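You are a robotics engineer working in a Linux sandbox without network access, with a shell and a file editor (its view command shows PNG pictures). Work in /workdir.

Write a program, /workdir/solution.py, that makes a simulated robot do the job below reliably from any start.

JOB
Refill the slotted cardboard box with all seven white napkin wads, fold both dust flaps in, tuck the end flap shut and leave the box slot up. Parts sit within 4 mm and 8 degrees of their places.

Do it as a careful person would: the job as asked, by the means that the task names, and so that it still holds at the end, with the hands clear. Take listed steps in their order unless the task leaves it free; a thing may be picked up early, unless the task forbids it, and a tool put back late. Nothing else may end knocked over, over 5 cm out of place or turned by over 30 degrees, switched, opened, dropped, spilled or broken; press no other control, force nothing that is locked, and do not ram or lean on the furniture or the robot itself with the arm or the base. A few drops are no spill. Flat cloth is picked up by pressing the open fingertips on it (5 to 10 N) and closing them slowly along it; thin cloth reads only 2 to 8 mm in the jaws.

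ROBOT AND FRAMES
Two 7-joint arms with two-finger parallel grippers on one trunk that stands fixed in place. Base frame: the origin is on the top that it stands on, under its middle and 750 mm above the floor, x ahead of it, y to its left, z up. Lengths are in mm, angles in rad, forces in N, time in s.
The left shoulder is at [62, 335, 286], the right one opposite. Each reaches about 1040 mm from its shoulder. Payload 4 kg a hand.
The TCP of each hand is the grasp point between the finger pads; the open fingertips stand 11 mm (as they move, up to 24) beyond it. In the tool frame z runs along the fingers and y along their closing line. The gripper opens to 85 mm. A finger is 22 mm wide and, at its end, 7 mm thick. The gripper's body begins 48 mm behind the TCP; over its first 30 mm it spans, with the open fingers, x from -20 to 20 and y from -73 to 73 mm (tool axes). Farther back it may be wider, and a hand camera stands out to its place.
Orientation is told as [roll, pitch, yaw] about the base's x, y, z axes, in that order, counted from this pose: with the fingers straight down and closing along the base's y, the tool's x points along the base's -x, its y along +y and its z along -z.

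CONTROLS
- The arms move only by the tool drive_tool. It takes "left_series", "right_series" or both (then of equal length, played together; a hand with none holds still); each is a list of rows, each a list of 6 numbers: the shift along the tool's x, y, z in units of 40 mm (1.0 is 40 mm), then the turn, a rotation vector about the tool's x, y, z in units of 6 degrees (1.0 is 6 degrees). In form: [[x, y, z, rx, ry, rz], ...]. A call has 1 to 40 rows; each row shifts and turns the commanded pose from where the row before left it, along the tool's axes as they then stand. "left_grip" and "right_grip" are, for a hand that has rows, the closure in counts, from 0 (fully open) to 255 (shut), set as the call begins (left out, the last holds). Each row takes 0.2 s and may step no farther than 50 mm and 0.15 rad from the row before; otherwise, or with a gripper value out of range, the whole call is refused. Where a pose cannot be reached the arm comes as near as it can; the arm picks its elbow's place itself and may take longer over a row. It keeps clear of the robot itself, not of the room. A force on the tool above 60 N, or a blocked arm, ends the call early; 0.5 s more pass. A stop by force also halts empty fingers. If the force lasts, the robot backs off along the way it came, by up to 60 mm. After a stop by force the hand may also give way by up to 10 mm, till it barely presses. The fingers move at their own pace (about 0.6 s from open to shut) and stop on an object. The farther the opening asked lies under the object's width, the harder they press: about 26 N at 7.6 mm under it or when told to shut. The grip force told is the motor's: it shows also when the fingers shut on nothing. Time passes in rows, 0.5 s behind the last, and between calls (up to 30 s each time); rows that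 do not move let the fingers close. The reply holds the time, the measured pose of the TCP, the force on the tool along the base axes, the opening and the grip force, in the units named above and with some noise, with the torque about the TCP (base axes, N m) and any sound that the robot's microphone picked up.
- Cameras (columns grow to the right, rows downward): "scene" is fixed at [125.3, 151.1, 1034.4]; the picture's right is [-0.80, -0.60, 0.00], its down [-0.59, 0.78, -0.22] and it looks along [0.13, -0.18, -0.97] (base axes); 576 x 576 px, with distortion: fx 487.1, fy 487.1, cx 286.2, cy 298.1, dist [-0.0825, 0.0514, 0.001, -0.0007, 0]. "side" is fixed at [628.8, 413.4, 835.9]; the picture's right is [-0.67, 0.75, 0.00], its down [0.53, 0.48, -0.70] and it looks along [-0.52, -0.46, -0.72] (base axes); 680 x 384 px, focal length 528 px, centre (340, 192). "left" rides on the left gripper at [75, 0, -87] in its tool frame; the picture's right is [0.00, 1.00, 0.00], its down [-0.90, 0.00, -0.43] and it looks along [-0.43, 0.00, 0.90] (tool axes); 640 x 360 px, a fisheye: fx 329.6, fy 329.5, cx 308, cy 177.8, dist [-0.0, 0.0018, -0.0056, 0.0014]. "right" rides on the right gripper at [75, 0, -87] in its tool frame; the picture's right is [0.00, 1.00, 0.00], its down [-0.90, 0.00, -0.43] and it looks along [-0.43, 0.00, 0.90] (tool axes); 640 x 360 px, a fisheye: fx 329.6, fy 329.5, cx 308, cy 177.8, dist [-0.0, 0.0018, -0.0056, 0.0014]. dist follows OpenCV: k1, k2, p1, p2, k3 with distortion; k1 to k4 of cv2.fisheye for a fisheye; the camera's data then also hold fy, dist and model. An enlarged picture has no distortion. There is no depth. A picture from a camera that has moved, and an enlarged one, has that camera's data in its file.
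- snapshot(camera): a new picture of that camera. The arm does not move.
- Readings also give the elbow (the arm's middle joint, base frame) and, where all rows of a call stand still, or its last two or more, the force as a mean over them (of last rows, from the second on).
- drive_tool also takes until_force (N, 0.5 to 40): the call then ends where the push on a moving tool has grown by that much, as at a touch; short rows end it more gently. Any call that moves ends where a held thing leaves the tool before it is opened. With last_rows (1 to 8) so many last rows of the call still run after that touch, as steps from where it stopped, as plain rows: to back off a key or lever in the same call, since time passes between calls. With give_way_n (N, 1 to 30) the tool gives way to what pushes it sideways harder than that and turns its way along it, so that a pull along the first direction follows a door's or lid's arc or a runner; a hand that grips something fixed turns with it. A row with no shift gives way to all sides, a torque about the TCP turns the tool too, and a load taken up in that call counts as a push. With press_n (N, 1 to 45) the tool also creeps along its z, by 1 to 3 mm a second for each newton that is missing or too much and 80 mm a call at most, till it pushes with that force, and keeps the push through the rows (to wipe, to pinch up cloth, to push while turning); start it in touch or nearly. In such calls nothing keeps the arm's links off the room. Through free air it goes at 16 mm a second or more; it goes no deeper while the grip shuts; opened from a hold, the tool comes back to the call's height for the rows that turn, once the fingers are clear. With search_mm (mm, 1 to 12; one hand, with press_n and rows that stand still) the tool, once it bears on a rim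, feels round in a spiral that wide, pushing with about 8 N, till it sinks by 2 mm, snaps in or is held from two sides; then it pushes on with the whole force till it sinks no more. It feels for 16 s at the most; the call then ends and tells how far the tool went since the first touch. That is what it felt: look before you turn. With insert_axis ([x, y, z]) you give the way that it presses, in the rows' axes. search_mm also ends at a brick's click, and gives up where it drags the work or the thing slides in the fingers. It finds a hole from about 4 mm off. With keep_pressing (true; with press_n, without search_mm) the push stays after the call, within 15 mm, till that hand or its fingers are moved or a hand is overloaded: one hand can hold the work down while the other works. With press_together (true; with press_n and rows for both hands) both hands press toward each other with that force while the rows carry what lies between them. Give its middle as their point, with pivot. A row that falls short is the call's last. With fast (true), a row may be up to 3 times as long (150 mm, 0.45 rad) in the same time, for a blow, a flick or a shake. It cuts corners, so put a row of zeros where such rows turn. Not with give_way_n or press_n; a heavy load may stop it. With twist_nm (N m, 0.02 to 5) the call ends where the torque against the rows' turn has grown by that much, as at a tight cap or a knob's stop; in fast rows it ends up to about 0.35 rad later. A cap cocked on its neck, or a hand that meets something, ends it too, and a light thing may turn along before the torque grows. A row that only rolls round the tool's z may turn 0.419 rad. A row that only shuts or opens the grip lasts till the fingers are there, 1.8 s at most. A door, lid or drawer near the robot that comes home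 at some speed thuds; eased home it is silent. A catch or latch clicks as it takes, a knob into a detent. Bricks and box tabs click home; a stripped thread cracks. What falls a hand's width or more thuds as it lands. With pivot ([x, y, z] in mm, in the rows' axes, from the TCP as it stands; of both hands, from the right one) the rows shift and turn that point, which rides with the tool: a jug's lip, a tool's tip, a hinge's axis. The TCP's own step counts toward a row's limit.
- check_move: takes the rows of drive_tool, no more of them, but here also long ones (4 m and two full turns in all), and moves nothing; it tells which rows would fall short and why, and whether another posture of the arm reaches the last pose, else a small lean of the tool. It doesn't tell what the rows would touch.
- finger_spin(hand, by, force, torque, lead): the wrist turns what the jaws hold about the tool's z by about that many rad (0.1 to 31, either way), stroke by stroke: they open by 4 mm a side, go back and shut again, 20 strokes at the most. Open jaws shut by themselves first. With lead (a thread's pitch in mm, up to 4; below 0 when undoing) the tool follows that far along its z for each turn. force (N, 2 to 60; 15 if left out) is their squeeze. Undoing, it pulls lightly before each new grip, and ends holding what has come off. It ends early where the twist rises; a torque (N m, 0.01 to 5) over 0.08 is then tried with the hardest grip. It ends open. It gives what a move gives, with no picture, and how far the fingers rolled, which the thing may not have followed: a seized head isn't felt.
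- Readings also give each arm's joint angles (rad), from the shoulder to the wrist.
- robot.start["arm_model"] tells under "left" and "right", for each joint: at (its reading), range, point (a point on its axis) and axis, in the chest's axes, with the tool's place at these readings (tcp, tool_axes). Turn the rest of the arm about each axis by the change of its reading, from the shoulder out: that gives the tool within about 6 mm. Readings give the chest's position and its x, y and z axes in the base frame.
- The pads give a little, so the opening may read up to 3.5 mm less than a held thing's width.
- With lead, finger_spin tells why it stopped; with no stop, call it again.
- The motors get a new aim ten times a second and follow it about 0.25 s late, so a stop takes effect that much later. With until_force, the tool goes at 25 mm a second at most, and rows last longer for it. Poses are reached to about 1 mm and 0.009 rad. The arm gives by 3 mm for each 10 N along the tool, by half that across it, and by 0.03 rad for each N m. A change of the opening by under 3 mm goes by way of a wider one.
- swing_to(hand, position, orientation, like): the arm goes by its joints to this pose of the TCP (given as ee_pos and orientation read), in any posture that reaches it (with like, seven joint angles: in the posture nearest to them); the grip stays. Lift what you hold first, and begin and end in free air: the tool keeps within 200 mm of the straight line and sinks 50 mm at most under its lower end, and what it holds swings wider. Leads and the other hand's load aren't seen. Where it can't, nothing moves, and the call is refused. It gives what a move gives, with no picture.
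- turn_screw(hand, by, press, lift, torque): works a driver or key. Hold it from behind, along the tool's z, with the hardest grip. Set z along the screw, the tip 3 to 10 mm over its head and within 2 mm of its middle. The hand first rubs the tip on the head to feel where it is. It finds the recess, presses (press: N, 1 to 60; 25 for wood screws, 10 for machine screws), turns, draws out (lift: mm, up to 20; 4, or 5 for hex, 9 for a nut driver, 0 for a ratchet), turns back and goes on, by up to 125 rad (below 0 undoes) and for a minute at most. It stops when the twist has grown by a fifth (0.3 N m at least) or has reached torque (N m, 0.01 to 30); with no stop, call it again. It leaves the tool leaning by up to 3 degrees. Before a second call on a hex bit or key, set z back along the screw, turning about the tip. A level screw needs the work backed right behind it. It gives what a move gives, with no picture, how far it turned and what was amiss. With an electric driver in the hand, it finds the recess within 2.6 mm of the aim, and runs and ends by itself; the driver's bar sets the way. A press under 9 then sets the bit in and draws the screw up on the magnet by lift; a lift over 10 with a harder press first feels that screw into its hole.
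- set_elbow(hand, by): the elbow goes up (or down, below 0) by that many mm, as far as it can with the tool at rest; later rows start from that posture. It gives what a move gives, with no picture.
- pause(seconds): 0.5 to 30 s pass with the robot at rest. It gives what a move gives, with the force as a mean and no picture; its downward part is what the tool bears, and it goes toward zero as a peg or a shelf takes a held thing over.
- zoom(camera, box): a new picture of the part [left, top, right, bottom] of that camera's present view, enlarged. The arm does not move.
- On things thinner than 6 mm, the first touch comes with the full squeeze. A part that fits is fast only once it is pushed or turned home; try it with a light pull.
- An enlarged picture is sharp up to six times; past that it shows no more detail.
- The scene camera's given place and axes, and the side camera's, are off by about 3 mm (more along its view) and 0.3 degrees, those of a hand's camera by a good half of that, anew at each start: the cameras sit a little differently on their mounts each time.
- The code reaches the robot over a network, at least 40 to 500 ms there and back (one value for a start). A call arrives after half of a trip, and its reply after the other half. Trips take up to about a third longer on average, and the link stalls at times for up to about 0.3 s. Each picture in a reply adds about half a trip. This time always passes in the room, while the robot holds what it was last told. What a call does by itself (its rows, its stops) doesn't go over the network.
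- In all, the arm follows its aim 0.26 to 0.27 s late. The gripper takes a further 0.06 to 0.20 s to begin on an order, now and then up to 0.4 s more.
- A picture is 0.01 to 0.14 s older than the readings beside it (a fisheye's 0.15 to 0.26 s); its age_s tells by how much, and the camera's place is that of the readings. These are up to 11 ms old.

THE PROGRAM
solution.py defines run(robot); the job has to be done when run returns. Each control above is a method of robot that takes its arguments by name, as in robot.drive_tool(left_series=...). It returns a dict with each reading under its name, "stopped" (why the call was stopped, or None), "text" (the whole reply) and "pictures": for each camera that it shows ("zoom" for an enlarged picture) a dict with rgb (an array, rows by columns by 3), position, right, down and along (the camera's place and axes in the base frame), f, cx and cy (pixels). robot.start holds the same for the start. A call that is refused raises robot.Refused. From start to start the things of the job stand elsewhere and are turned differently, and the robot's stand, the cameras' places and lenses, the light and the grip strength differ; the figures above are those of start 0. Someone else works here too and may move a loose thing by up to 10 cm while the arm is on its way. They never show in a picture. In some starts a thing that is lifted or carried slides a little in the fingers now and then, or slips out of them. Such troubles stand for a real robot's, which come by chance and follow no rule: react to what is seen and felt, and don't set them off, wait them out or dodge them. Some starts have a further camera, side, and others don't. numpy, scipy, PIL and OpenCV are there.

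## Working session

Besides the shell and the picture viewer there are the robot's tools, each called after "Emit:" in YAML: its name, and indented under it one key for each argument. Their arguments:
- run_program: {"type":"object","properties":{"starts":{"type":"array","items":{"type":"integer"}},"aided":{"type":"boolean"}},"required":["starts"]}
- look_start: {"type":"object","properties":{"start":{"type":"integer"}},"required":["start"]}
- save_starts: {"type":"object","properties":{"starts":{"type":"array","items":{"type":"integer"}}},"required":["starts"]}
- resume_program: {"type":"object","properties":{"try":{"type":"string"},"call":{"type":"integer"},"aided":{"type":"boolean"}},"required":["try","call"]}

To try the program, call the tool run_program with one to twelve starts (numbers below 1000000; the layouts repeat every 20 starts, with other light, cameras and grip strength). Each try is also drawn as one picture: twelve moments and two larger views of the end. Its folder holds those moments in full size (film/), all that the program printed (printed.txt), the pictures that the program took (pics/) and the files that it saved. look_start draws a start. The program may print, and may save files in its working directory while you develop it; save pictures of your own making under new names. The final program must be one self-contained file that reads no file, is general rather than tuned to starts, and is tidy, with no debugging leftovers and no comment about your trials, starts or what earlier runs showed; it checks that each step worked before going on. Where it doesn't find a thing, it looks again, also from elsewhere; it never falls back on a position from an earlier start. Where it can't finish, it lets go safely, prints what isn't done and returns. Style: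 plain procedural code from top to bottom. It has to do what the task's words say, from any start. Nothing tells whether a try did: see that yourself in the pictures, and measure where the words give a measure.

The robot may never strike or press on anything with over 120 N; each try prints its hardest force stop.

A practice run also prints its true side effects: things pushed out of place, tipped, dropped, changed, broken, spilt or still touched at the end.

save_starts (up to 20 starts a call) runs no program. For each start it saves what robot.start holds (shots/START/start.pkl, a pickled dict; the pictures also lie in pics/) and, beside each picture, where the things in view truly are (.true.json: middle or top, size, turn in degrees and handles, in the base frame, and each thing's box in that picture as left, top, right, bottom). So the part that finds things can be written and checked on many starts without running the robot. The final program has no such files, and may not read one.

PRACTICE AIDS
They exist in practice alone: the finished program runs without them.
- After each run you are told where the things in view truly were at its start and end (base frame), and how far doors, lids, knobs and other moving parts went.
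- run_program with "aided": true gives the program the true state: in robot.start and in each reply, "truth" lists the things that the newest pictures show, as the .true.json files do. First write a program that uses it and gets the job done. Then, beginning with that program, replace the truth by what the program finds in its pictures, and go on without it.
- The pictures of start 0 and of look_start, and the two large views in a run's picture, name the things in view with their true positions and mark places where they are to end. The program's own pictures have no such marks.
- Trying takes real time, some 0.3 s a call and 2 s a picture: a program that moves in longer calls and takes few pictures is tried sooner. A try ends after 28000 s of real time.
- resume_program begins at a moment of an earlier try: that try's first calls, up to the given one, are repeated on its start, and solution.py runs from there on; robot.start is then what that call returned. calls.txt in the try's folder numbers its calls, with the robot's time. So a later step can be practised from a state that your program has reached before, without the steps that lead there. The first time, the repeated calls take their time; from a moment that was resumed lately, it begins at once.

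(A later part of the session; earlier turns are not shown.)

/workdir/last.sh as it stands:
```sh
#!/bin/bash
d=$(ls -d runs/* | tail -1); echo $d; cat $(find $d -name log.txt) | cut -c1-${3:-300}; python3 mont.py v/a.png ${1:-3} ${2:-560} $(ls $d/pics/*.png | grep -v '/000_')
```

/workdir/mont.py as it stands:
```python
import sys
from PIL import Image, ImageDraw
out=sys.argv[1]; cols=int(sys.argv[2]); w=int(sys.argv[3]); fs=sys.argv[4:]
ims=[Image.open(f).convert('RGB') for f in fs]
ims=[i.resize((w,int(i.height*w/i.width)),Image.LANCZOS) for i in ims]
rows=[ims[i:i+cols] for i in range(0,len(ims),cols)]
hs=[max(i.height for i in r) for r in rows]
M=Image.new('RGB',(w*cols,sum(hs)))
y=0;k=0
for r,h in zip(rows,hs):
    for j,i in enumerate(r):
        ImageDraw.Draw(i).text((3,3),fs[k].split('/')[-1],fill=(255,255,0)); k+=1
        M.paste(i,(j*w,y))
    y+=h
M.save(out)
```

```bash
cd /workdir; ./last.sh 4 400
```

```text
runs/008_start1
r t=91.3 [246.9 116.1 325.8]  F [-0.2, 0.0, 0.0] gap 12.1 0.0 q [0.7, 0.5, -0.8, 1.2, 0.4, 1.5, -0.6]  
like [ 0.3  0.6 -1.6  1.8 -2.3 -1.2  0.5]
r t=100.5 [224.2  89.9 283.2] err [-0.5  0.3 -0.3] 0.005 F [0.3, -0.6, -0.4] gap 12.1 0.0 q [0.3, 0.6, -1.5, 1.8, -2.3, -1.2, 0.5]  
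   TRUTH ([284.0, 167.0, 105.0], 53.0, 50) {'box e': 44.1, 'front': 16.3, 'rear ': 16.3, 'tuck ': 44.9}
r t=105.1 [229.7  97.2 252.9] err [-0.9 -0.3 -0.2] 0.003 F [-0.5, -0.2, -0.3] gap 12.1 0.1   
   TRUTH ([284.0, 167.0, 105.0], 53.0, 50) {'box e': 44.1, 'front': 16.3, 'rear ': 16.3, 'tuck ': 44.8}
r t=107.5 [231.8 100.  245.2] err [-0.3  0.5 -0.2] 0.004 F [-0.9, 0.5, 1.9] gap 12.1 0.7   
   TRUTH ([284.0, 167.0, 104.0], 53.0, 50) {'box e': 42.4, 'front': 15.5, 'rear ': 15.5, 'tuck ': 15.7}
r t=109.8 [236.6 105.5 241.8] err [-0.1 -0.  -0.3] 0.004 F [-0.2, 0.8, 1.9] gap 12.9 0.7   
   TRUTH ([284.0, 167.0, 104.0], 53.0, 50) {'box e': 36.6, 'front': 12.8, 'rear ': 12.8, 'tuck ': 7.8}
r t=112.2 [242.3 113.7 237.4] err [0.5 1.3 0.3] 0.004 F [0.8, 0.1, 2.0] gap 12.9 0.9   
   TRUTH ([284.0, 167.0, 104.0], 53.0, 50) {'box e': 28.6, 'front': 9.8, 'rear ': 9.8, 'tuck ': 5.3}
r t=114.6 [246.9 118.7 231.8] err [ 0.  -0.4 -1.1] 0.004 F [-0.9, 0.4, 1.0] gap 12.9 0.7   
   TRUTH ([284.0, 167.0, 103.0], 53.0, 50) {'box e': 22.2, 'front': 7.8, 'rear ': 7.8, 'tuck ': -2.9}
r t=116.9 [250.5 123.6 228.4] err [-0.4 -1.  -0.1] 0.004 F [0.2, 1.9, 2.0] gap 12.9 0.8   
   TRUTH ([284.0, 167.0, 103.0], 53.0, 50) {'box e': 16.9, 'front': 6.2, 'rear ': 6.2, 'tuck ': 2.1}
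r t=118.8 [252.1 126.6 224.6] err [-1.  -0.9 -1.1] 0.005 F [1.2, 0.8, 1.4] gap 12.9 0.8   
   TRUTH ([284.0, 167.0, 103.0], 53.0, 50) {'box e': 13.3, 'front': 5.2, 'rear ': 5.2, 'tuck ': -2.3}
r t=121.3 [254.2 128.7 223.6] err [-0.5 -0.9  0.1] 0.003 F [0.5, 1.6, 1.5] gap 12.9 1.9   
   TRUTH ([284.0, 167.0, 104.0], 53.0, 50) {'box e': 11.0, 'front': 4.6, 'rear ': 4.6, 'tuck ': 2.5}
r t=123.0 [254.1 130.1 222.8] err [-1.6 -0.8  0.8] 0.004 F [-0.4, -2.7, 4.1] gap 12.9 1.7   
   TRUTH ([284.0, 168.0, 103.0], 53.0, 50) {'box e': 10.8, 'front': 4.5, 'rear ': 4.5, 'tuck ': 2.6}
r t=125.7 [257.1 132.2 225.5] err [-2.4 -3.8 -0.6] 0.007 F [-3.4, -3.7, 2.9] gap 12.9 2.6   
   TRUTH ([286.0, 168.0, 105.0], 53.0, 51) {'box e': 10.8, 'front': 4.5, 'rear ': 4.5, 'tuck ': 2.6}
r t=127.7 [258.6 134.6 226.2] err [-5.2 -7.1  8.6] 0.002 F [0.9, -0.9, 0.7] gap 12.5 0.5  stopped in row 5 (right hand): the force on the tool changed by as much as was asked; the commanded pose now lies on the row's line, as far along as the tool got stopped in row 5 (right hand): the force on the 
   TRUTH ([286.0, 169.0, 104.0], 53.0, 51) {'box e': 9.3, 'front': 4.1, 'rear ': 4.1, 'tuck ': 26.7}
r t=130.9 [252.6 125.2 264.8] err [ 0.9 -0.4 -0.1] 0.004 F [-0.7, 0.6, 0.5] gap 11.9 0.1   
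   TRUTH ([286.0, 169.0, 105.0], 53.0, 51) {'box e': 9.3, 'front': 4.1, 'rear ': 4.1, 'tuck ': 43.1}
   TRUTH ([286.0, 169.0, 105.0], 53.0, 51) {'box e': 9.3, 'front': 4.1, 'rear ': 4.1, 'tuck ': 43.1}
```

View /workdir/v/a.png

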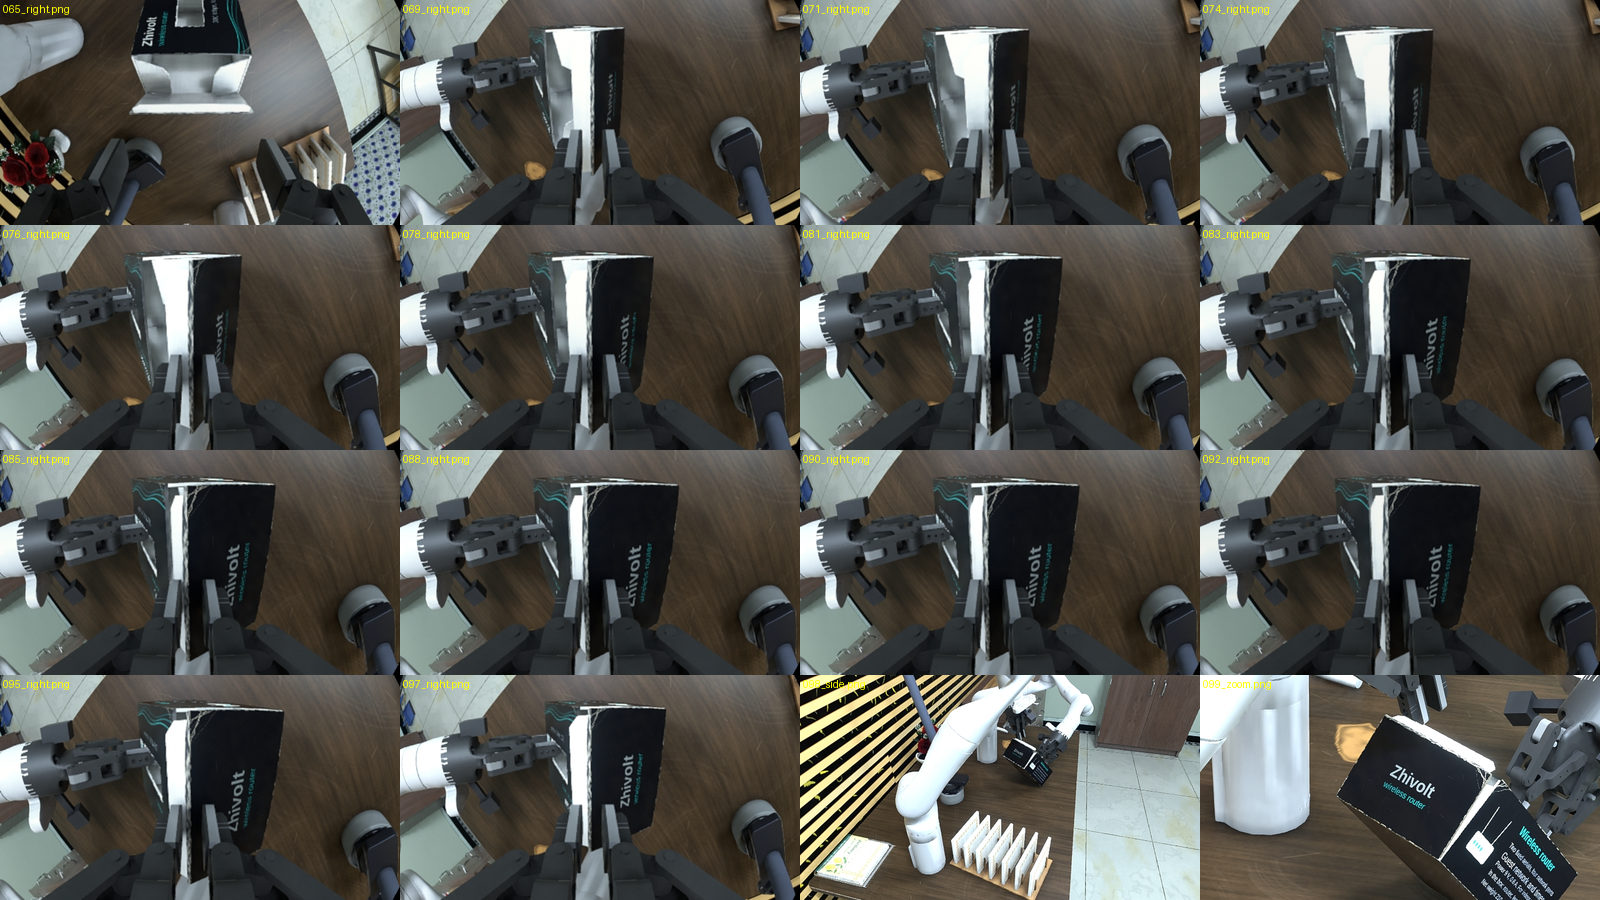

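```bash
cd /workdir; ls; cat lib.py; cat setup.py; cat mk.sh last.sh
```

```text
am.py
e1.py
e2.py
e3.py
e4.py
e5.py
e6.py
kin.py
last.sh
lib.py
mk.sh
mont.py
pics
runs
setup.py
shots
solution.py
start0
summ.py
tools.py
v
import numpy as np, cv2
from scipy.spatial.transform import Rotation as Rot
R0 = np.diag([-1.0, 1.0, -1.0])
X, Y, Z = np.eye(3)
S = {}
CMD = {}

def note(r):
    S.update(r)
    return r

def begin(robot):
    note(robot.start)
    S['cams'] = robot.start.get('pictures')
    for h in ('left', 'right'): CMD[h] = pose(h)
    learn_arms(robot.start.get('arm_model', AM0), np.array(S['chest position']))

def pose(hand):
    return np.array(S[hand + '_ee_pos'], float), Rot.from_euler('xyz', S[hand + '_orientation']).as_matrix() @ R0

def rpy(R):
    return [float(v) for v in Rot.from_matrix(R @ R0).as_euler('xyz')]

def unit(v):
    return np.array(v, float) / np.linalg.norm(v)

def turn(axis, deg):
    return Rot.from_rotvec(unit(axis) * np.radians(deg)).as_matrix()

def frame(z, y):
    z = unit(z); y = unit(np.array(y, float) - z * (np.array(y, float) @ z))
    return np.column_stack([np.cross(y, z), y, z])

def frame_x(z, x):
    return frame(z, np.cross(z, x))

def rows_to(p0, Ra, p1, Rb, step=40.0, turn=0.13):
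    rv = Rot.from_matrix(Ra.T @ Rb).as_rotvec()
    n = max(1, int(np.ceil(max(np.linalg.norm(p1 - p0) / step, np.linalg.norm(rv) / turn))))
    rows = []
    for i in range(n):
        Ri = Ra @ Rot.from_rotvec(rv * i / n).as_matrix()
        rows.append([*(Ri.T @ (p1 - p0) / n / 40.0), *(rv / n / np.radians(6))])
    return [[float(v) for v in r] for r in rows]

def path_rows(hand, pts, step=40.0, turn=0.13, start=None):
    p, R = start or CMD[hand]
    rows = []
    for q, Q in pts:
        q = np.array(q, float); Q = R if Q is None else Q
        rows += rows_to(p, R, q, Q, step, turn)
        p, R = q, Q
    return rows, (p, R)

def extra(r):
    return ' | '.join(l for l in r['text'].split('\n') if not l.startswith(('left_', 'right_', 'chest', 'time_s', 'truth')) and 'joints allow' not in l)

def show(hand, r, end=None):
    p, R = pose(hand)
    e = '' if end is None else 'err %s %.3f' % ((p - end[0]).round(1), Rot.from_matrix(R.T @ end[1]).magnitude())
    print(hand[0], 't=%.1f' % S['time_s'], p.round(1), e, 'F', S[hand + '_ft_force'], 'gap', S[hand + '_finger_gap'], S[hand + '_grasp_force'], ('q %s' % np.round(S[hand + '_joint angles'], 1).tolist()) if S.get('showq') else '', r['stopped'] or '', extra(r))

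def go(robot, hand, pts, grip=None, step=40.0, turn=0.13, rest=1, **kw):
    rows, end = path_rows(hand, pts, step, turn)
    rows += [[0.0] * 6] * rest
    ok = True
    while rows and ok:
        a = {hand + '_series': rows[:40]}
        if grip is not None: a[hand + '_grip'] = int(grip)
        r = note(robot.drive_tool(**a, **kw))
        rows = rows[40:]
        ok = not r['stopped'] and 'out of reach' not in r['text']
    CMD[hand] = end if ok else pose(hand)
    show(hand, r, end)
    return ok

def swing(robot, hand, p, R, like=None):
    a = {} if like is None else {'like': [float(v) for v in like]}
    try: r = note(robot.swing_to(hand=hand, position=[float(v) for v in p], orientation=rpy(R), **a))
    except robot.Refused as e:
        print('swing refused', e); return False
    CMD[hand] = (np.array(p, float), R)
    show(hand, r, CMD[hand])
    return True

def project(pic, P):
    P = np.atleast_2d(np.array(P, float)) - pic['position']
    x, y, z = P @ pic['right'], P @ pic['down'], P @ pic['along']
    if pic.get('model') == 'fisheye':
        r = np.hypot(x, y) + 1e-9; t = np.arctan2(r, z); k = pic['dist']
        td = t * (1 + k[0] * t**2 + k[1] * t**4 + k[2] * t**6 + k[3] * t**8)
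        u, v = x * td / r, y * td / r
    else:
        u, v = x / z, y / z
        if pic.get('model') == 'radial':
            k1, k2, p1, p2, k3 = pic['dist']; r2 = u * u + v * v
            g = 1 + k1 * r2 + k2 * r2**2 + k3 * r2**3
            u, v = u * g + 2 * p1 * u * v + p2 * (r2 + 2 * u * u), v * g + p1 * (r2 + 2 * v * v) + 2 * p2 * u * v
    return np.column_stack([pic['cx'] + pic['f'] * u, pic['cy'] + pic.get('fy', pic['f']) * v])

def tell(things, wads=False):
    out = {t['name']: t for t in things}
    b = out.get('slotted cardboard box')
    print('   TRUTH', b and (b['centre'], b['yaw'], b['tilt']), {k[:5]: out[k]['now'] for k in sorted(out) if 'now' in out[k]})
    if wads: print('      ', [(t['centre'], t['yaw'], t['tilt']) for t in things if 'wad' in t['name']])

def zoom_at(robot, cam, P, half, wads=False):
    if not S.get('cams') or cam not in S['cams']:
        S['cams'] = dict(S.get('cams') or {}, **robot.snapshot(camera=cam)['pictures'])
    u, v = project(S['cams'][cam], P)[0]
    r = robot.zoom(camera=cam, box=[int(u - half), int(v - half), int(u + half), int(v + half)])
    if 'truth' in r: tell(r['truth'], wads)
    return r

def snap(robot, cam, wads=False):
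    r = robot.snapshot(camera=cam)
    if 'truth' in r: tell(r['truth'], wads)
    return r

def still(robot, hand, grip, n=4):
    r = note(robot.drive_tool(**{hand + '_series': [[0] * 6] * n, hand + '_grip': int(grip)}))
    show(hand, r)
    return r

def counts(gap):
    return int(np.clip(round(255 * (1 - gap / 85.0)), 0, 255))

ARM = {}
def learn_arms(model, chest):
    for h, m in model.items():
        ARM[h] = dict(at=np.array(m['at']), top=np.array(m['range'])[:, 1], point=np.array(m['point']) + chest,
                      axis=np.array([unit(a) for a in m['axis']]), tcp=np.array(m['tcp']) + chest, R=np.array(m['tool_axes']).T)

def chain(hand, q):
    m = ARM[hand]; R = np.eye(3); t = np.zeros(3); P = []; A = []
    for i in range(7):
        p = R @ m['point'][i] + t; a = R @ m['axis'][i]; P.append(p); A.append(a)
        K = np.array([[0, -a[2], a[1]], [a[2], 0, -a[0]], [-a[1], a[0], 0]]); d = q[i] - m['at'][i]
        Q = np.eye(3) + np.sin(d) * K + (1 - np.cos(d)) * K @ K
        R = Q @ R; t = Q @ (t - p) + p
    return R @ m['tcp'] + t, R @ m['R'], np.array(P), np.array(A)

def twist(a, u, v):
    u = u - a * (a @ u); v = v - a * (a @ v)
    return np.arctan2(a @ np.cross(u, v), u @ v)

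def postures(hand, p, R, swivels=range(-90, 91, 15)):
    tip, _, P, A0 = chain(hand, np.zeros(7))
    sh = np.r_[P[0][:2], P[1][2]]; up, fore = P[3][2] - P[1][2], P[5][2] - P[3][2]
    w = p - (tip[2] - P[5][2]) * R[:, 2]; d = np.linalg.norm(w - sh); out = []
    if not abs(up - fore) < d < up + fore: return out
    u = (w - sh) / d; c = (up**2 - fore**2 + d * d) / (2 * d); r = np.sqrt(up**2 - c * c)
    top = unit(Z - u * u[2])
    for s in np.radians(list(swivels)):
        e = sh + u * c + r * (np.cos(s) * top + np.sin(s) * np.cross(u, top))
        a, b = unit(e - sh), unit(w - e)
        for sign in (1, -1):
            q = np.array([0, np.arccos(a[2]), 0, np.arccos(a @ b), 0, sign * np.arccos(b @ R[:, 2]), 0])
            for j, aim in ((0, a), (2, b), (4, R[:, 2])):
                A = chain(hand, q)[3]
                q[j] = twist(A[j], np.sign(A0[j + 2][2]) * A[j + 2], aim)
            _, Q, _, A = chain(hand, q)
            q[6] = twist(A[6], Q[:, 0], R[:, 0])
            out.append((q, e))
    return out

def best_posture(hand, p, R, wrist=None):
    best = None
    for q, e in postures(hand, p, R):
        room = ARM[hand]['top'] - np.abs(q)
        if room.min() < 0.01 or (wrist and q[5] * wrist < 0): continue
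        cost = (1 / (room + 0.15) ** 2).sum() + (400 / max(np.hypot(*e[:2]) - 60, 1)) ** 2 + (max(0, 600 - e[2]) / 100) ** 2 + 0.5 / (abs(q[5]) + 0.1) ** 2
        if best is None or cost < best[0]: best = (cost, q)
    return best[1] if best else None

def reach(robot, hand, p, R, wrist=None):
    q = best_posture(hand, np.array(p, float), R, wrist)
    print('like', None if q is None else q.round(1))
    return swing(robot, hand, p, R, q)

import builtins
def print(*a):
    with open('log.txt', 'a') as f: builtins.print(*a, file=f)

TH = np.radians(50); AH = unit([-0.6, -0.8, 0])
A = AH * np.cos(TH) + Z * np.sin(TH); N = -AH * np.sin(TH) + Z * np.cos(TH); W = np.cross(N, A)
LT = np.array([330, 230, 85.0])
MO = LT + 154 * A - 90 * N
def M(a, w, n): return MO + a * A + w * W + n * N

def take_box(robot, C=np.array([180, 80, 0.])):
    a = np.radians(87.8); L = np.array([np.cos(a), np.sin(a), 0])
    RL = frame(-Z, L)
    go(robot, 'left', [([400, 150, 300], RL), (C + 65 * L + 150 * Z, RL)], grip=counts(70))
    go(robot, 'left', [(C + 65 * L + 90 * Z, RL)], step=10)
    still(robot, 'left', 255, 6)
    go(robot, 'left', [(C + 65 * L + 120 * Z, RL), ([330, 220, 120], frame(-Z, -AH)), (LT, frame(-N, -A))], step=20, turn=0.08)
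#!/bin/bash
cat am.py lib.py "$@" > solution.py
#!/bin/bash
d=$(ls -d runs/* | tail -1); echo $d; cat $(find $d -name log.txt) | cut -c1-${3:-300}; python3 mont.py v/a.png ${1:-3} ${2:-560} $(ls $d/pics/*.png | grep -v '/000_')
```

```bash
cd /workdir; cat e3.py e5.py e6.py; cat tools.py; cat kin.py; cat summ.py; cat mont.py; ls tries* 2>/dev/null | head -30
```

```text
def tip(R, a, w, n): return (M(a, w, n) - 24 * R[:, 2], R)
def run(robot):
    begin(robot); S['showq']=1
    take_box(robot)
    f=np.radians(40)
    RR=frame_x(-A*np.cos(f)-N*np.sin(f),N)
    still(robot,'right',255,1)
    reach(robot,'right',*tip(RR,100,60,140))
    snap(robot,'right')
    S['showq']=0
    for sg in (1,-1):
        go(robot,'right',[tip(RR,60,95*sg,110)],step=15)
        go(robot,'right',[tip(RR,22,95*sg,55)],step=10)
        for a,w in [(22,62),(16,45),(7,38),(1,38),(-5,40)]:
            go(robot,'right',[tip(RR,a,w*sg,55)],step=4)
            snap(robot,'right')
        go(robot,'right',[tip(RR,25,30*sg,70),tip(RR,60,0,110)],step=10)
        snap(robot,'right')
    robot.pause(seconds=10)
    snap(robot,'right')
    zoom_at(robot,'side',M(20,0,40),60)

def ahead(gap): return -4.0 + 0 * gap + 15 + 13.2 * np.sqrt(max(0, 1 - (gap / 85.0) ** 2)) if False else 11 + 57.5*(np.sqrt(1-((gap/2-6)/57.5)**2)-np.sqrt(1-(36.5/57.5)**2))
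def tip(R, a, w, n, gap=0): return (M(a, w, n) - ahead(gap) * R[:, 2], R)
def run(robot):
    begin(robot)
    RR=CMD['right'][1]
    go(robot,'right',[tip(RR,45,0,95,80)],grip=counts(80))
    go(robot,'right',[tip(RR,15,0,58,80)],step=6)
    for a in (8,4):
        go(robot,'right',[tip(RR,a,0,58,80)],step=2)
        snap(robot,'right')
    robot.pause(seconds=2); snap(robot,'right')
    go(robot,'right',[tip(RR,15,0,66,80)],step=2)
    go(robot,'right',[tip(RR,45,0,120,80),tip(RR,110,0,130,80)],step=10)
    snap(robot,'right')
    f=np.radians(10); G=36
    RR=frame_x(-A*np.cos(f)-N*np.sin(f),W)
    up=N*np.cos(f)-A*np.sin(f)
    def f2(a,n,g=G):   # inner tip edge of the upper finger
        return (M(a,0,n)-up*g/2-ahead(g)*RR[:,2],RR)
    S['showq']=1
    reach(robot,'right',*f2(100,80,60))
    still(robot,'right',counts(60),2)
    S['showq']=0
    snap(robot,'right')
    for a,n in [(60,88),(45,92),(30,100),(18,105),(8,105)]:
        go(robot,'right',[f2(a,n,60)],step=3)
        snap(robot,'right')

def ahead(gap): return 11 + 57.5*(np.sqrt(1-((gap/2-6)/57.5)**2)-np.sqrt(1-(36.5/57.5)**2))
def run(robot):
    global MO
    begin(robot)
    MO=MO+2.1*N+0.4*A
    f=np.radians(22); G=12
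    RR=frame_x(-A*np.cos(f)-N*np.sin(f),W)
    up=N*np.cos(f)-A*np.sin(f)
    def f2(an,back=0):   # inner tip edge of the upper finger
        return (M(an[0],0,an[1])-up*G/2-(ahead(G)+back)*RR[:,2],RR)
    def on(al,be,slack=0):
        al=np.radians(al); t=G*np.cos(np.pi/2-f-al)-1-slack; r=77.5+t*np.tan(np.radians(be))
        return np.array([0,2])+r*np.array([np.sin(al),np.cos(al)])+t*np.array([-np.cos(al),np.sin(al)])
    S['showq']=1
    still(robot,'right',counts(G),2)
    reach(robot,'right',*f2(on(44,0,3),40))
    S['showq']=0
    snap(robot,'right')
    for p in [f2(on(44,0,3),8),f2(on(44,0,3),0),f2(on(40,-10)),f2(on(32,-20)),f2(on(24,-20)),f2(on(17,-20)),f2(on(13,-20)),f2(on(10,-20)),f2(on(8,-20))]:
        go(robot,'right',[p],step=2)
        snap(robot,'right')
    a,n=on(8,-20)
    go(robot,'right',[f2((a,n+4)),f2((a-1,n+7.5))],step=1.5)
    snap(robot,'right')
    go(robot,'right',[f2((a-12,n+7.5))],step=1,until_force=4)
    snap(robot,'right')
    go(robot,'right',[f2((a,n+7.5),40)],step=5)
    snap(robot,'right')
    zoom_at(robot,'side',M(10,0,40),40)
import json, numpy as np, cv2, pickle
from PIL import Image
from lib import *
def loadpic(path):
    d=json.load(open(path.replace('.png','.json')))
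    for k in ('position','right','down','along','dist'):
        if k in d: d[k]=np.array(d[k],float)
    d['rgb']=np.array(Image.open(path).convert('RGB'))
    return d
def rays(pic,uv):
    uv=np.atleast_2d(np.array(uv,float))
    K=np.array([[pic['f'],0,pic['cx']],[0,pic.get('fy',pic['f']),pic['cy']],[0,0,1]])
    if pic.get('model')=='fisheye': n=cv2.fisheye.undistortPoints(uv[:,None],K,np.array(pic['dist']))[:,0]
    elif pic.get('model')=='radial': n=cv2.undistortPoints(uv[:,None],K,np.array(pic['dist']))[:,0]
    else: n=(uv-[pic['cx'],pic['cy']])/pic['f']
    return n[:,:1]*pic['right']+n[:,1:]*pic['down']+pic['along']
def onz(pic,uv,z):
    d=rays(pic,uv); return pic['position']+d*((z-pic['position'][2])/d[:,2])[:,None]
def ortho(pic,o,ex,ey,w,h,s):
    u,v=np.meshgrid(np.arange(-w/2,w/2,1/s),np.arange(-h/2,h/2,1/s))
    P=np.array(o)+u[...,None]*np.array(ex)+v[...,None]*np.array(ey)
    m=project(pic,P.reshape(-1,3)).reshape(*u.shape,2).astype('f4')
    return cv2.remap(pic['rgb'],m[...,0],m[...,1],cv2.INTER_CUBIC)
def grid(im,w,h,s,step=10):
    im=im.copy(); o=im.copy()
    for a in range(-int(w/2)//step*step,int(w/2)+1,step):
        x=int((a+w/2)*s); cv2.line(o,(x,0),(x,im.shape[0]),(255,0,0) if a%50==0 else (255,255,0),1)
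    for a in range(-int(h/2)//step*step,int(h/2)+1,step):
        y=int((a+h/2)*s); cv2.line(o,(0,y),(im.shape[1],y),(255,0,0) if a%50==0 else (255,255,0),1)
    im=cv2.addWeighted(im,.7,o,.3,0)
    for a in range(-int(w/2)//step*step,int(w/2)+1,step*2): cv2.putText(im,str(a),(int((a+w/2)*s)+1,10),0,.35,(0,255,0))
    for a in range(-int(h/2)//step*step,int(h/2)+1,step*2): cv2.putText(im,str(a),(0,int((a+h/2)*s)-2),0,.35,(0,255,0))
    return im
import numpy as np, pickle, json
from scipy.spatial.transform import Rotation as Rot
from lib import frame
D=pickle.load(open('shots/0/start.pkl','rb')); AM=D['arm_model']; CH=np.array(D['chest position'])
def rod(a,t):
    K=np.array([[0,-a[2],a[1]],[a[2],0,-a[0]],[-a[1],a[0],0]]); return np.eye(3)+np.sin(t)*K+(1-np.cos(t))*K@K
M={h:dict(at=np.array(m['at']),rng=np.array(m['range']),pt=np.array(m['point'])+CH,ax=np.array([np.array(a)/np.linalg.norm(a) for a in m['axis']]),tcp=np.array(m['tcp'])+CH,R=np.array(m['tool_axes']).T) for h,m in AM.items()}
def fk(h,q):
    m=M[h]; R=np.eye(3); t=np.zeros(3); P=[];A=[]
    for i in range(7):
        p=R@m['pt'][i]+t; a=R@m['ax'][i]; P.append(p);A.append(a)
        Q=rod(a,q[i]-m['at'][i]); R=Q@R; t=Q@(t-p)+p
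    return R@m['tcp']+t,R@m['R'],np.array(P),np.array(A)
def ik(h,p,R,q0,it=60):
    q=np.array(q0,float); m=M[h]
    for _ in range(it):
        pp,RR,P,A=fk(h,q)
        e=np.r_[p-pp,300*Rot.from_matrix(R@RR.T).as_rotvec()]
        if np.linalg.norm(e)<.5: return q
        J=np.vstack([np.cross(A,pp-P).T,300*A.T])
        dq=J.T@np.linalg.solve(J@J.T+400*np.eye(6),e)
        q=np.clip(q+dq*min(1,.5/np.abs(dq).max()),m['rng'][:,0],m['rng'][:,1])
    return None
def family(h,p,R,n=72):
    """approximate swivel family: list of (swivel, elbow, q4, q6, q2)"""
    sh=M[h]['pt'][1].copy(); sh[:2]=M[h]['pt'][0][:2]
    w=p-309.5*R[:,2]; d=np.linalg.norm(w-sh); a,b=420.8,314.3
    if d>a+b-2 or d<abs(a-b): return w,d,[]
    q4=np.pi-np.arccos((a*a+b*b-d*d)/(2*a*b)); u=(w-sh)/d
    c=(a*a-b*b+d*d)/(2*d); r=np.sqrt(a*a-c*c)
    up=np.array([0,0,1.])-u*u[2]; up/=np.linalg.norm(up); sd=np.cross(u,up); out=[]
    for s in np.linspace(-np.pi,np.pi,n,endpoint=False):
        e=sh+u*c+r*(np.cos(s)*up+np.sin(s)*sd)
        q6=np.arccos(np.clip((w-e)@R[:,2]/b,-1,1)); q2=np.arccos((e-sh)[2]/a)
        out.append((s,e,q4,q6,q2))
    return w,d,out
def feasible(h,p,R):
    w,d,f=family(h,p,R)
    ok=[x for x in f if x[2]<2.5 and x[3]<2.0 and x[4]<2.1 and x[1][2]>200 and x[1][0]>-150 and np.hypot(*x[1][:2])>130]
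    return w,d,ok
def wads(s):
    th={}
    for c in ['scene','side']:
        for x in json.load(open(f'shots/{s}/pics/000_{c}.true.json'))['things']:
            if 'wad' in x['name']: th[tuple(x['centre'])]=x
    return sorted(th.values(),key=lambda x:x['centre'][0])
if __name__=='__main__':
    Z=np.array([0,0,1.])
    for h in ['right','left']:
      for phi in [-45,-30,-15,0,15,30,45,60]:
        line=''
        for s in range(20):
            c=0
            for wd in wads(s):
                a=np.radians(wd['yaw']); e=np.array([np.cos(a),np.sin(a),0])*(1 if phi>=0 else -1) # near end direction
                p=np.array(wd['centre'])+e*57+Z*35; f=np.radians(abs(phi))
                R=frame(-e*np.sin(f)-Z*np.cos(f),np.cross(e,Z))
                c+= len(feasible(h,p,R)[2])>2 and len(feasible(h,p+Z*70,R)[2])>2
            line+=str(c)+' '
        print(h,phi,line)

def allik(h,p,R,n=24):
    """joint solutions round the swivel circle, all branches with q4>0"""
    w,d,f=family(h,p,R,n); out=[]; m=M[h]
    _,_,P0,A0=fk(h,np.zeros(7)); _,Rz,_,_=fk(h,np.zeros(7))
    sh=m['pt'][1].copy(); sh[:2]=m['pt'][0][:2]
    def ang(a,u,v):
        u=u-a*(a@u); v=v-a*(a@v); return np.arctan2(a@np.cross(u,v),u@v)
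    for s,e,q4,q6,q2 in f:
        if q4>2.53 or q6>2.04 or q2>2.19: continue
        for s2 in (1,-1):
          for s6 in (1,-1):
            q=np.zeros(7); q[1]=s2*q2; q[3]=q4; q[5]=s6*q6
            for j,(idx,tg) in {0:(2,e-sh),2:(4,w-e),4:(6,R[:,2])}.items():
                _,RR,P,A=fk(h,q); sg=np.sign(A0[idx][2])
                q[j]=ang(A[j],sg*A[idx],tg)
            _,RR,P,A=fk(h,q); q[6]=ang(A[6],RR[:,0],R[:,0])
            if np.all(np.abs(q[[0,2,4,6]])<3.05): out.append((s,e,q))
    return out
import json,pickle,glob
for s in range(20):
    d=pickle.load(open(f'shots/{s}/start.pkl','rb'))
    th={}
    for c in ['scene','side','left','right']:
        try: t=json.load(open(f'shots/{s}/pics/000_{c}.true.json'))['things']
        except: continue
        for x in t: th[(x['name'],tuple(x['centre']))]=x
    print('---',s,list(d['pictures']),d['left_ee_pos'],d['right_ee_pos'],d['chest position'], d['pictures']['scene']['position'], d['pictures']['scene']['rgb'].shape)
    for k,x in th.items():
        if 'wad' in x['name']: continue
        print('  ',{a:b for a,b in x.items() if a not in('box','moves')})
    w=[x for x in th.values() if 'wad' in x['name']]
    print('   wads',len(w),w[0]['size'],[(x['centre'],x['yaw'],x['tilt']) for x in w])
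import sys
from PIL import Image, ImageDraw
out=sys.argv[1]; cols=int(sys.argv[2]); w=int(sys.argv[3]); fs=sys.argv[4:]
ims=[Image.open(f).convert('RGB') for f in fs]
ims=[i.resize((w,int(i.height*w/i.width)),Image.LANCZOS) for i in ims]
rows=[ims[i:i+cols] for i in range(0,len(ims),cols)]
hs=[max(i.height for i in r) for r in rows]
M=Image.new('RGB',(w*cols,sum(hs)))
y=0;k=0
for r,h in zip(rows,hs):
    for j,i in enumerate(r):
        ImageDraw.Draw(i).text((3,3),fs[k].split('/')[-1],fill=(255,255,0)); k+=1
        M.paste(i,(j*w,y))
    y+=h
M.save(out)
```

```bash
cd /workdir; cat runs/008*/log.txt 2>/dev/null | cut -c1-260 || true; ls runs runs/008*; ./last.sh 4 480 260
```

```text
r t=91.3 [246.9 116.1 325.8]  F [-0.2, 0.0, 0.0] gap 12.1 0.0 q [0.7, 0.5, -0.8, 1.2, 0.4, 1.5, -0.6]  
like [ 0.3  0.6 -1.6  1.8 -2.3 -1.2  0.5]
r t=100.5 [224.2  89.9 283.2] err [-0.5  0.3 -0.3] 0.005 F [0.3, -0.6, -0.4] gap 12.1 0.0 q [0.3, 0.6, -1.5, 1.8, -2.3, -1.2, 0.5]  
   TRUTH ([284.0, 167.0, 105.0], 53.0, 50) {'box e': 44.1, 'front': 16.3, 'rear ': 16.3, 'tuck ': 44.9}
r t=105.1 [229.7  97.2 252.9] err [-0.9 -0.3 -0.2] 0.003 F [-0.5, -0.2, -0.3] gap 12.1 0.1   
   TRUTH ([284.0, 167.0, 105.0], 53.0, 50) {'box e': 44.1, 'front': 16.3, 'rear ': 16.3, 'tuck ': 44.8}
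r t=107.5 [231.8 100.  245.2] err [-0.3  0.5 -0.2] 0.004 F [-0.9, 0.5, 1.9] gap 12.1 0.7   
   TRUTH ([284.0, 167.0, 104.0], 53.0, 50) {'box e': 42.4, 'front': 15.5, 'rear ': 15.5, 'tuck ': 15.7}
r t=109.8 [236.6 105.5 241.8] err [-0.1 -0.  -0.3] 0.004 F [-0.2, 0.8, 1.9] gap 12.9 0.7   
   TRUTH ([284.0, 167.0, 104.0], 53.0, 50) {'box e': 36.6, 'front': 12.8, 'rear ': 12.8, 'tuck ': 7.8}
r t=112.2 [242.3 113.7 237.4] err [0.5 1.3 0.3] 0.004 F [0.8, 0.1, 2.0] gap 12.9 0.9   
   TRUTH ([284.0, 167.0, 104.0], 53.0, 50) {'box e': 28.6, 'front': 9.8, 'rear ': 9.8, 'tuck ': 5.3}
r t=114.6 [246.9 118.7 231.8] err [ 0.  -0.4 -1.1] 0.004 F [-0.9, 0.4, 1.0] gap 12.9 0.7   
   TRUTH ([284.0, 167.0, 103.0], 53.0, 50) {'box e': 22.2, 'front': 7.8, 'rear ': 7.8, 'tuck ': -2.9}
r t=116.9 [250.5 123.6 228.4] err [-0.4 -1.  -0.1] 0.004 F [0.2, 1.9, 2.0] gap 12.9 0.8   
   TRUTH ([284.0, 167.0, 103.0], 53.0, 50) {'box e': 16.9, 'front': 6.2, 'rear ': 6.2, 'tuck ': 2.1}
r t=118.8 [252.1 126.6 224.6] err [-1.  -0.9 -1.1] 0.005 F [1.2, 0.8, 1.4] gap 12.9 0.8   
   TRUTH ([284.0, 167.0, 103.0], 53.0, 50) {'box e': 13.3, 'front': 5.2, 'rear ': 5.2, 'tuck ': -2.3}
r t=121.3 [254.2 128.7 223.6] err [-0.5 -0.9  0.1] 0.003 F [0.5, 1.6, 1.5] gap 12.9 1.9   
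   TRUTH ([284.0, 167.0, 104.0], 53.0, 50) {'box e': 11.0, 'front': 4.6, 'rear ': 4.6, 'tuck ': 2.5}
r t=123.0 [254.1 130.1 222.8] err [-1.6 -0.8  0.8] 0.004 F [-0.4, -2.7, 4.1] gap 12.9 1.7   
   TRUTH ([284.0, 168.0, 103.0], 53.0, 50) {'box e': 10.8, 'front': 4.5, 'rear ': 4.5, 'tuck ': 2.6}
r t=125.7 [257.1 132.2 225.5] err [-2.4 -3.8 -0.6] 0.007 F [-3.4, -3.7, 2.9] gap 12.9 2.6   
   TRUTH ([286.0, 168.0, 105.0], 53.0, 51) {'box e': 10.8, 'front': 4.5, 'rear ': 4.5, 'tuck ': 2.6}
r t=127.7 [258.6 134.6 226.2] err [-5.2 -7.1  8.6] 0.002 F [0.9, -0.9, 0.7] gap 12.5 0.5  stopped in row 5 (right hand): the force on the tool changed by as much as was asked; the commanded pose now lies on the row's line, as far along as the tool got stopped 
   TRUTH ([286.0, 169.0, 104.0], 53.0, 51) {'box e': 9.3, 'front': 4.1, 'rear ': 4.1, 'tuck ': 26.7}
r t=130.9 [252.6 125.2 264.8] err [ 0.9 -0.4 -0.1] 0.004 F [-0.7, 0.6, 0.5] gap 11.9 0.1   
   TRUTH ([286.0, 169.0, 105.0], 53.0, 51) {'box e': 9.3, 'front': 4.1, 'rear ': 4.1, 'tuck ': 43.1}
   TRUTH ([286.0, 169.0, 105.0], 53.0, 51) {'box e': 9.3, 'front': 4.1, 'rear ': 4.1, 'tuck ': 43.1}
runs:
002_start1
003_start1
004_start1
005_start1
006_start1
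007_start1
008_start1

runs/008_start1:
calls.txt
film
film.png
log.txt
pics
printed.txt
solution.py
runs/008_start1
r t=91.3 [246.9 116.1 325.8]  F [-0.2, 0.0, 0.0] gap 12.1 0.0 q [0.7, 0.5, -0.8, 1.2, 0.4, 1.5, -0.6]  
like [ 0.3  0.6 -1.6  1.8 -2.3 -1.2  0.5]
r t=100.5 [224.2  89.9 283.2] err [-0.5  0.3 -0.3] 0.005 F [0.3, -0.6, -0.4] gap 12.1 0.0 q [0.3, 0.6, -1.5, 1.8, -2.3, -1.2, 0.5]  
   TRUTH ([284.0, 167.0, 105.0], 53.0, 50) {'box e': 44.1, 'front': 16.3, 'rear ': 16.3, 'tuck ': 44.9}
r t=105.1 [229.7  97.2 252.9] err [-0.9 -0.3 -0.2] 0.003 F [-0.5, -0.2, -0.3] gap 12.1 0.1   
   TRUTH ([284.0, 167.0, 105.0], 53.0, 50) {'box e': 44.1, 'front': 16.3, 'rear ': 16.3, 'tuck ': 44.8}
r t=107.5 [231.8 100.  245.2] err [-0.3  0.5 -0.2] 0.004 F [-0.9, 0.5, 1.9] gap 12.1 0.7   
   TRUTH ([284.0, 167.0, 104.0], 53.0, 50) {'box e': 42.4, 'front': 15.5, 'rear ': 15.5, 'tuck ': 15.7}
r t=109.8 [236.6 105.5 241.8] err [-0.1 -0.  -0.3] 0.004 F [-0.2, 0.8, 1.9] gap 12.9 0.7   
   TRUTH ([284.0, 167.0, 104.0], 53.0, 50) {'box e': 36.6, 'front': 12.8, 'rear ': 12.8, 'tuck ': 7.8}
r t=112.2 [242.3 113.7 237.4] err [0.5 1.3 0.3] 0.004 F [0.8, 0.1, 2.0] gap 12.9 0.9   
   TRUTH ([284.0, 167.0, 104.0], 53.0, 50) {'box e': 28.6, 'front': 9.8, 'rear ': 9.8, 'tuck ': 5.3}
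r t=114.6 [246.9 118.7 231.8] err [ 0.  -0.4 -1.1] 0.004 F [-0.9, 0.4, 1.0] gap 12.9 0.7   
   TRUTH ([284.0, 167.0, 103.0], 53.0, 50) {'box e': 22.2, 'front': 7.8, 'rear ': 7.8, 'tuck ': -2.9}
r t=116.9 [250.5 123.6 228.4] err [-0.4 -1.  -0.1] 0.004 F [0.2, 1.9, 2.0] gap 12.9 0.8   
   TRUTH ([284.0, 167.0, 103.0], 53.0, 50) {'box e': 16.9, 'front': 6.2, 'rear ': 6.2, 'tuck ': 2.1}
r t=118.8 [252.1 126.6 224.6] err [-1.  -0.9 -1.1] 0.005 F [1.2, 0.8, 1.4] gap 12.9 0.8   
   TRUTH ([284.0, 167.0, 103.0], 53.0, 50) {'box e': 13.3, 'front': 5.2, 'rear ': 5.2, 'tuck ': -2.3}
r t=121.3 [254.2 128.7 223.6] err [-0.5 -0.9  0.1] 0.003 F [0.5, 1.6, 1.5] gap 12.9 1.9   
   TRUTH ([284.0, 167.0, 104.0], 53.0, 50) {'box e': 11.0, 'front': 4.6, 'rear ': 4.6, 'tuck ': 2.5}
r t=123.0 [254.1 130.1 222.8] err [-1.6 -0.8  0.8] 0.004 F [-0.4, -2.7, 4.1] gap 12.9 1.7   
   TRUTH ([284.0, 168.0, 103.0], 53.0, 50) {'box e': 10.8, 'front': 4.5, 'rear ': 4.5, 'tuck ': 2.6}
r t=125.7 [257.1 132.2 225.5] err [-2.4 -3.8 -0.6] 0.007 F [-3.4, -3.7, 2.9] gap 12.9 2.6   
   TRUTH ([286.0, 168.0, 105.0], 53.0, 51) {'box e': 10.8, 'front': 4.5, 'rear ': 4.5, 'tuck ': 2.6}
r t=127.7 [258.6 134.6 226.2] err [-5.2 -7.1  8.6] 0.002 F [0.9, -0.9, 0.7] gap 12.5 0.5  stopped in row 5 (right hand): the force on the tool changed by as much as was asked; the commanded pose now lies on the row's line, as far along as the tool got stopped 
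   TRUTH ([286.0, 169.0, 104.0], 53.0, 51) {'box e': 9.3, 'front': 4.1, 'rear ': 4.1, 'tuck ': 26.7}
r t=130.9 [252.6 125.2 264.8] err [ 0.9 -0.4 -0.1] 0.004 F [-0.7, 0.6, 0.5] gap 11.9 0.1   
   TRUTH ([286.0, 169.0, 105.0], 53.0, 51) {'box e': 9.3, 'front': 4.1, 'rear ': 4.1, 'tuck ': 43.1}
   TRUTH ([286.0, 169.0, 105.0], 53.0, 51) {'box e': 9.3, 'front': 4.1, 'rear ': 4.1, 'tuck ': 43.1}
```

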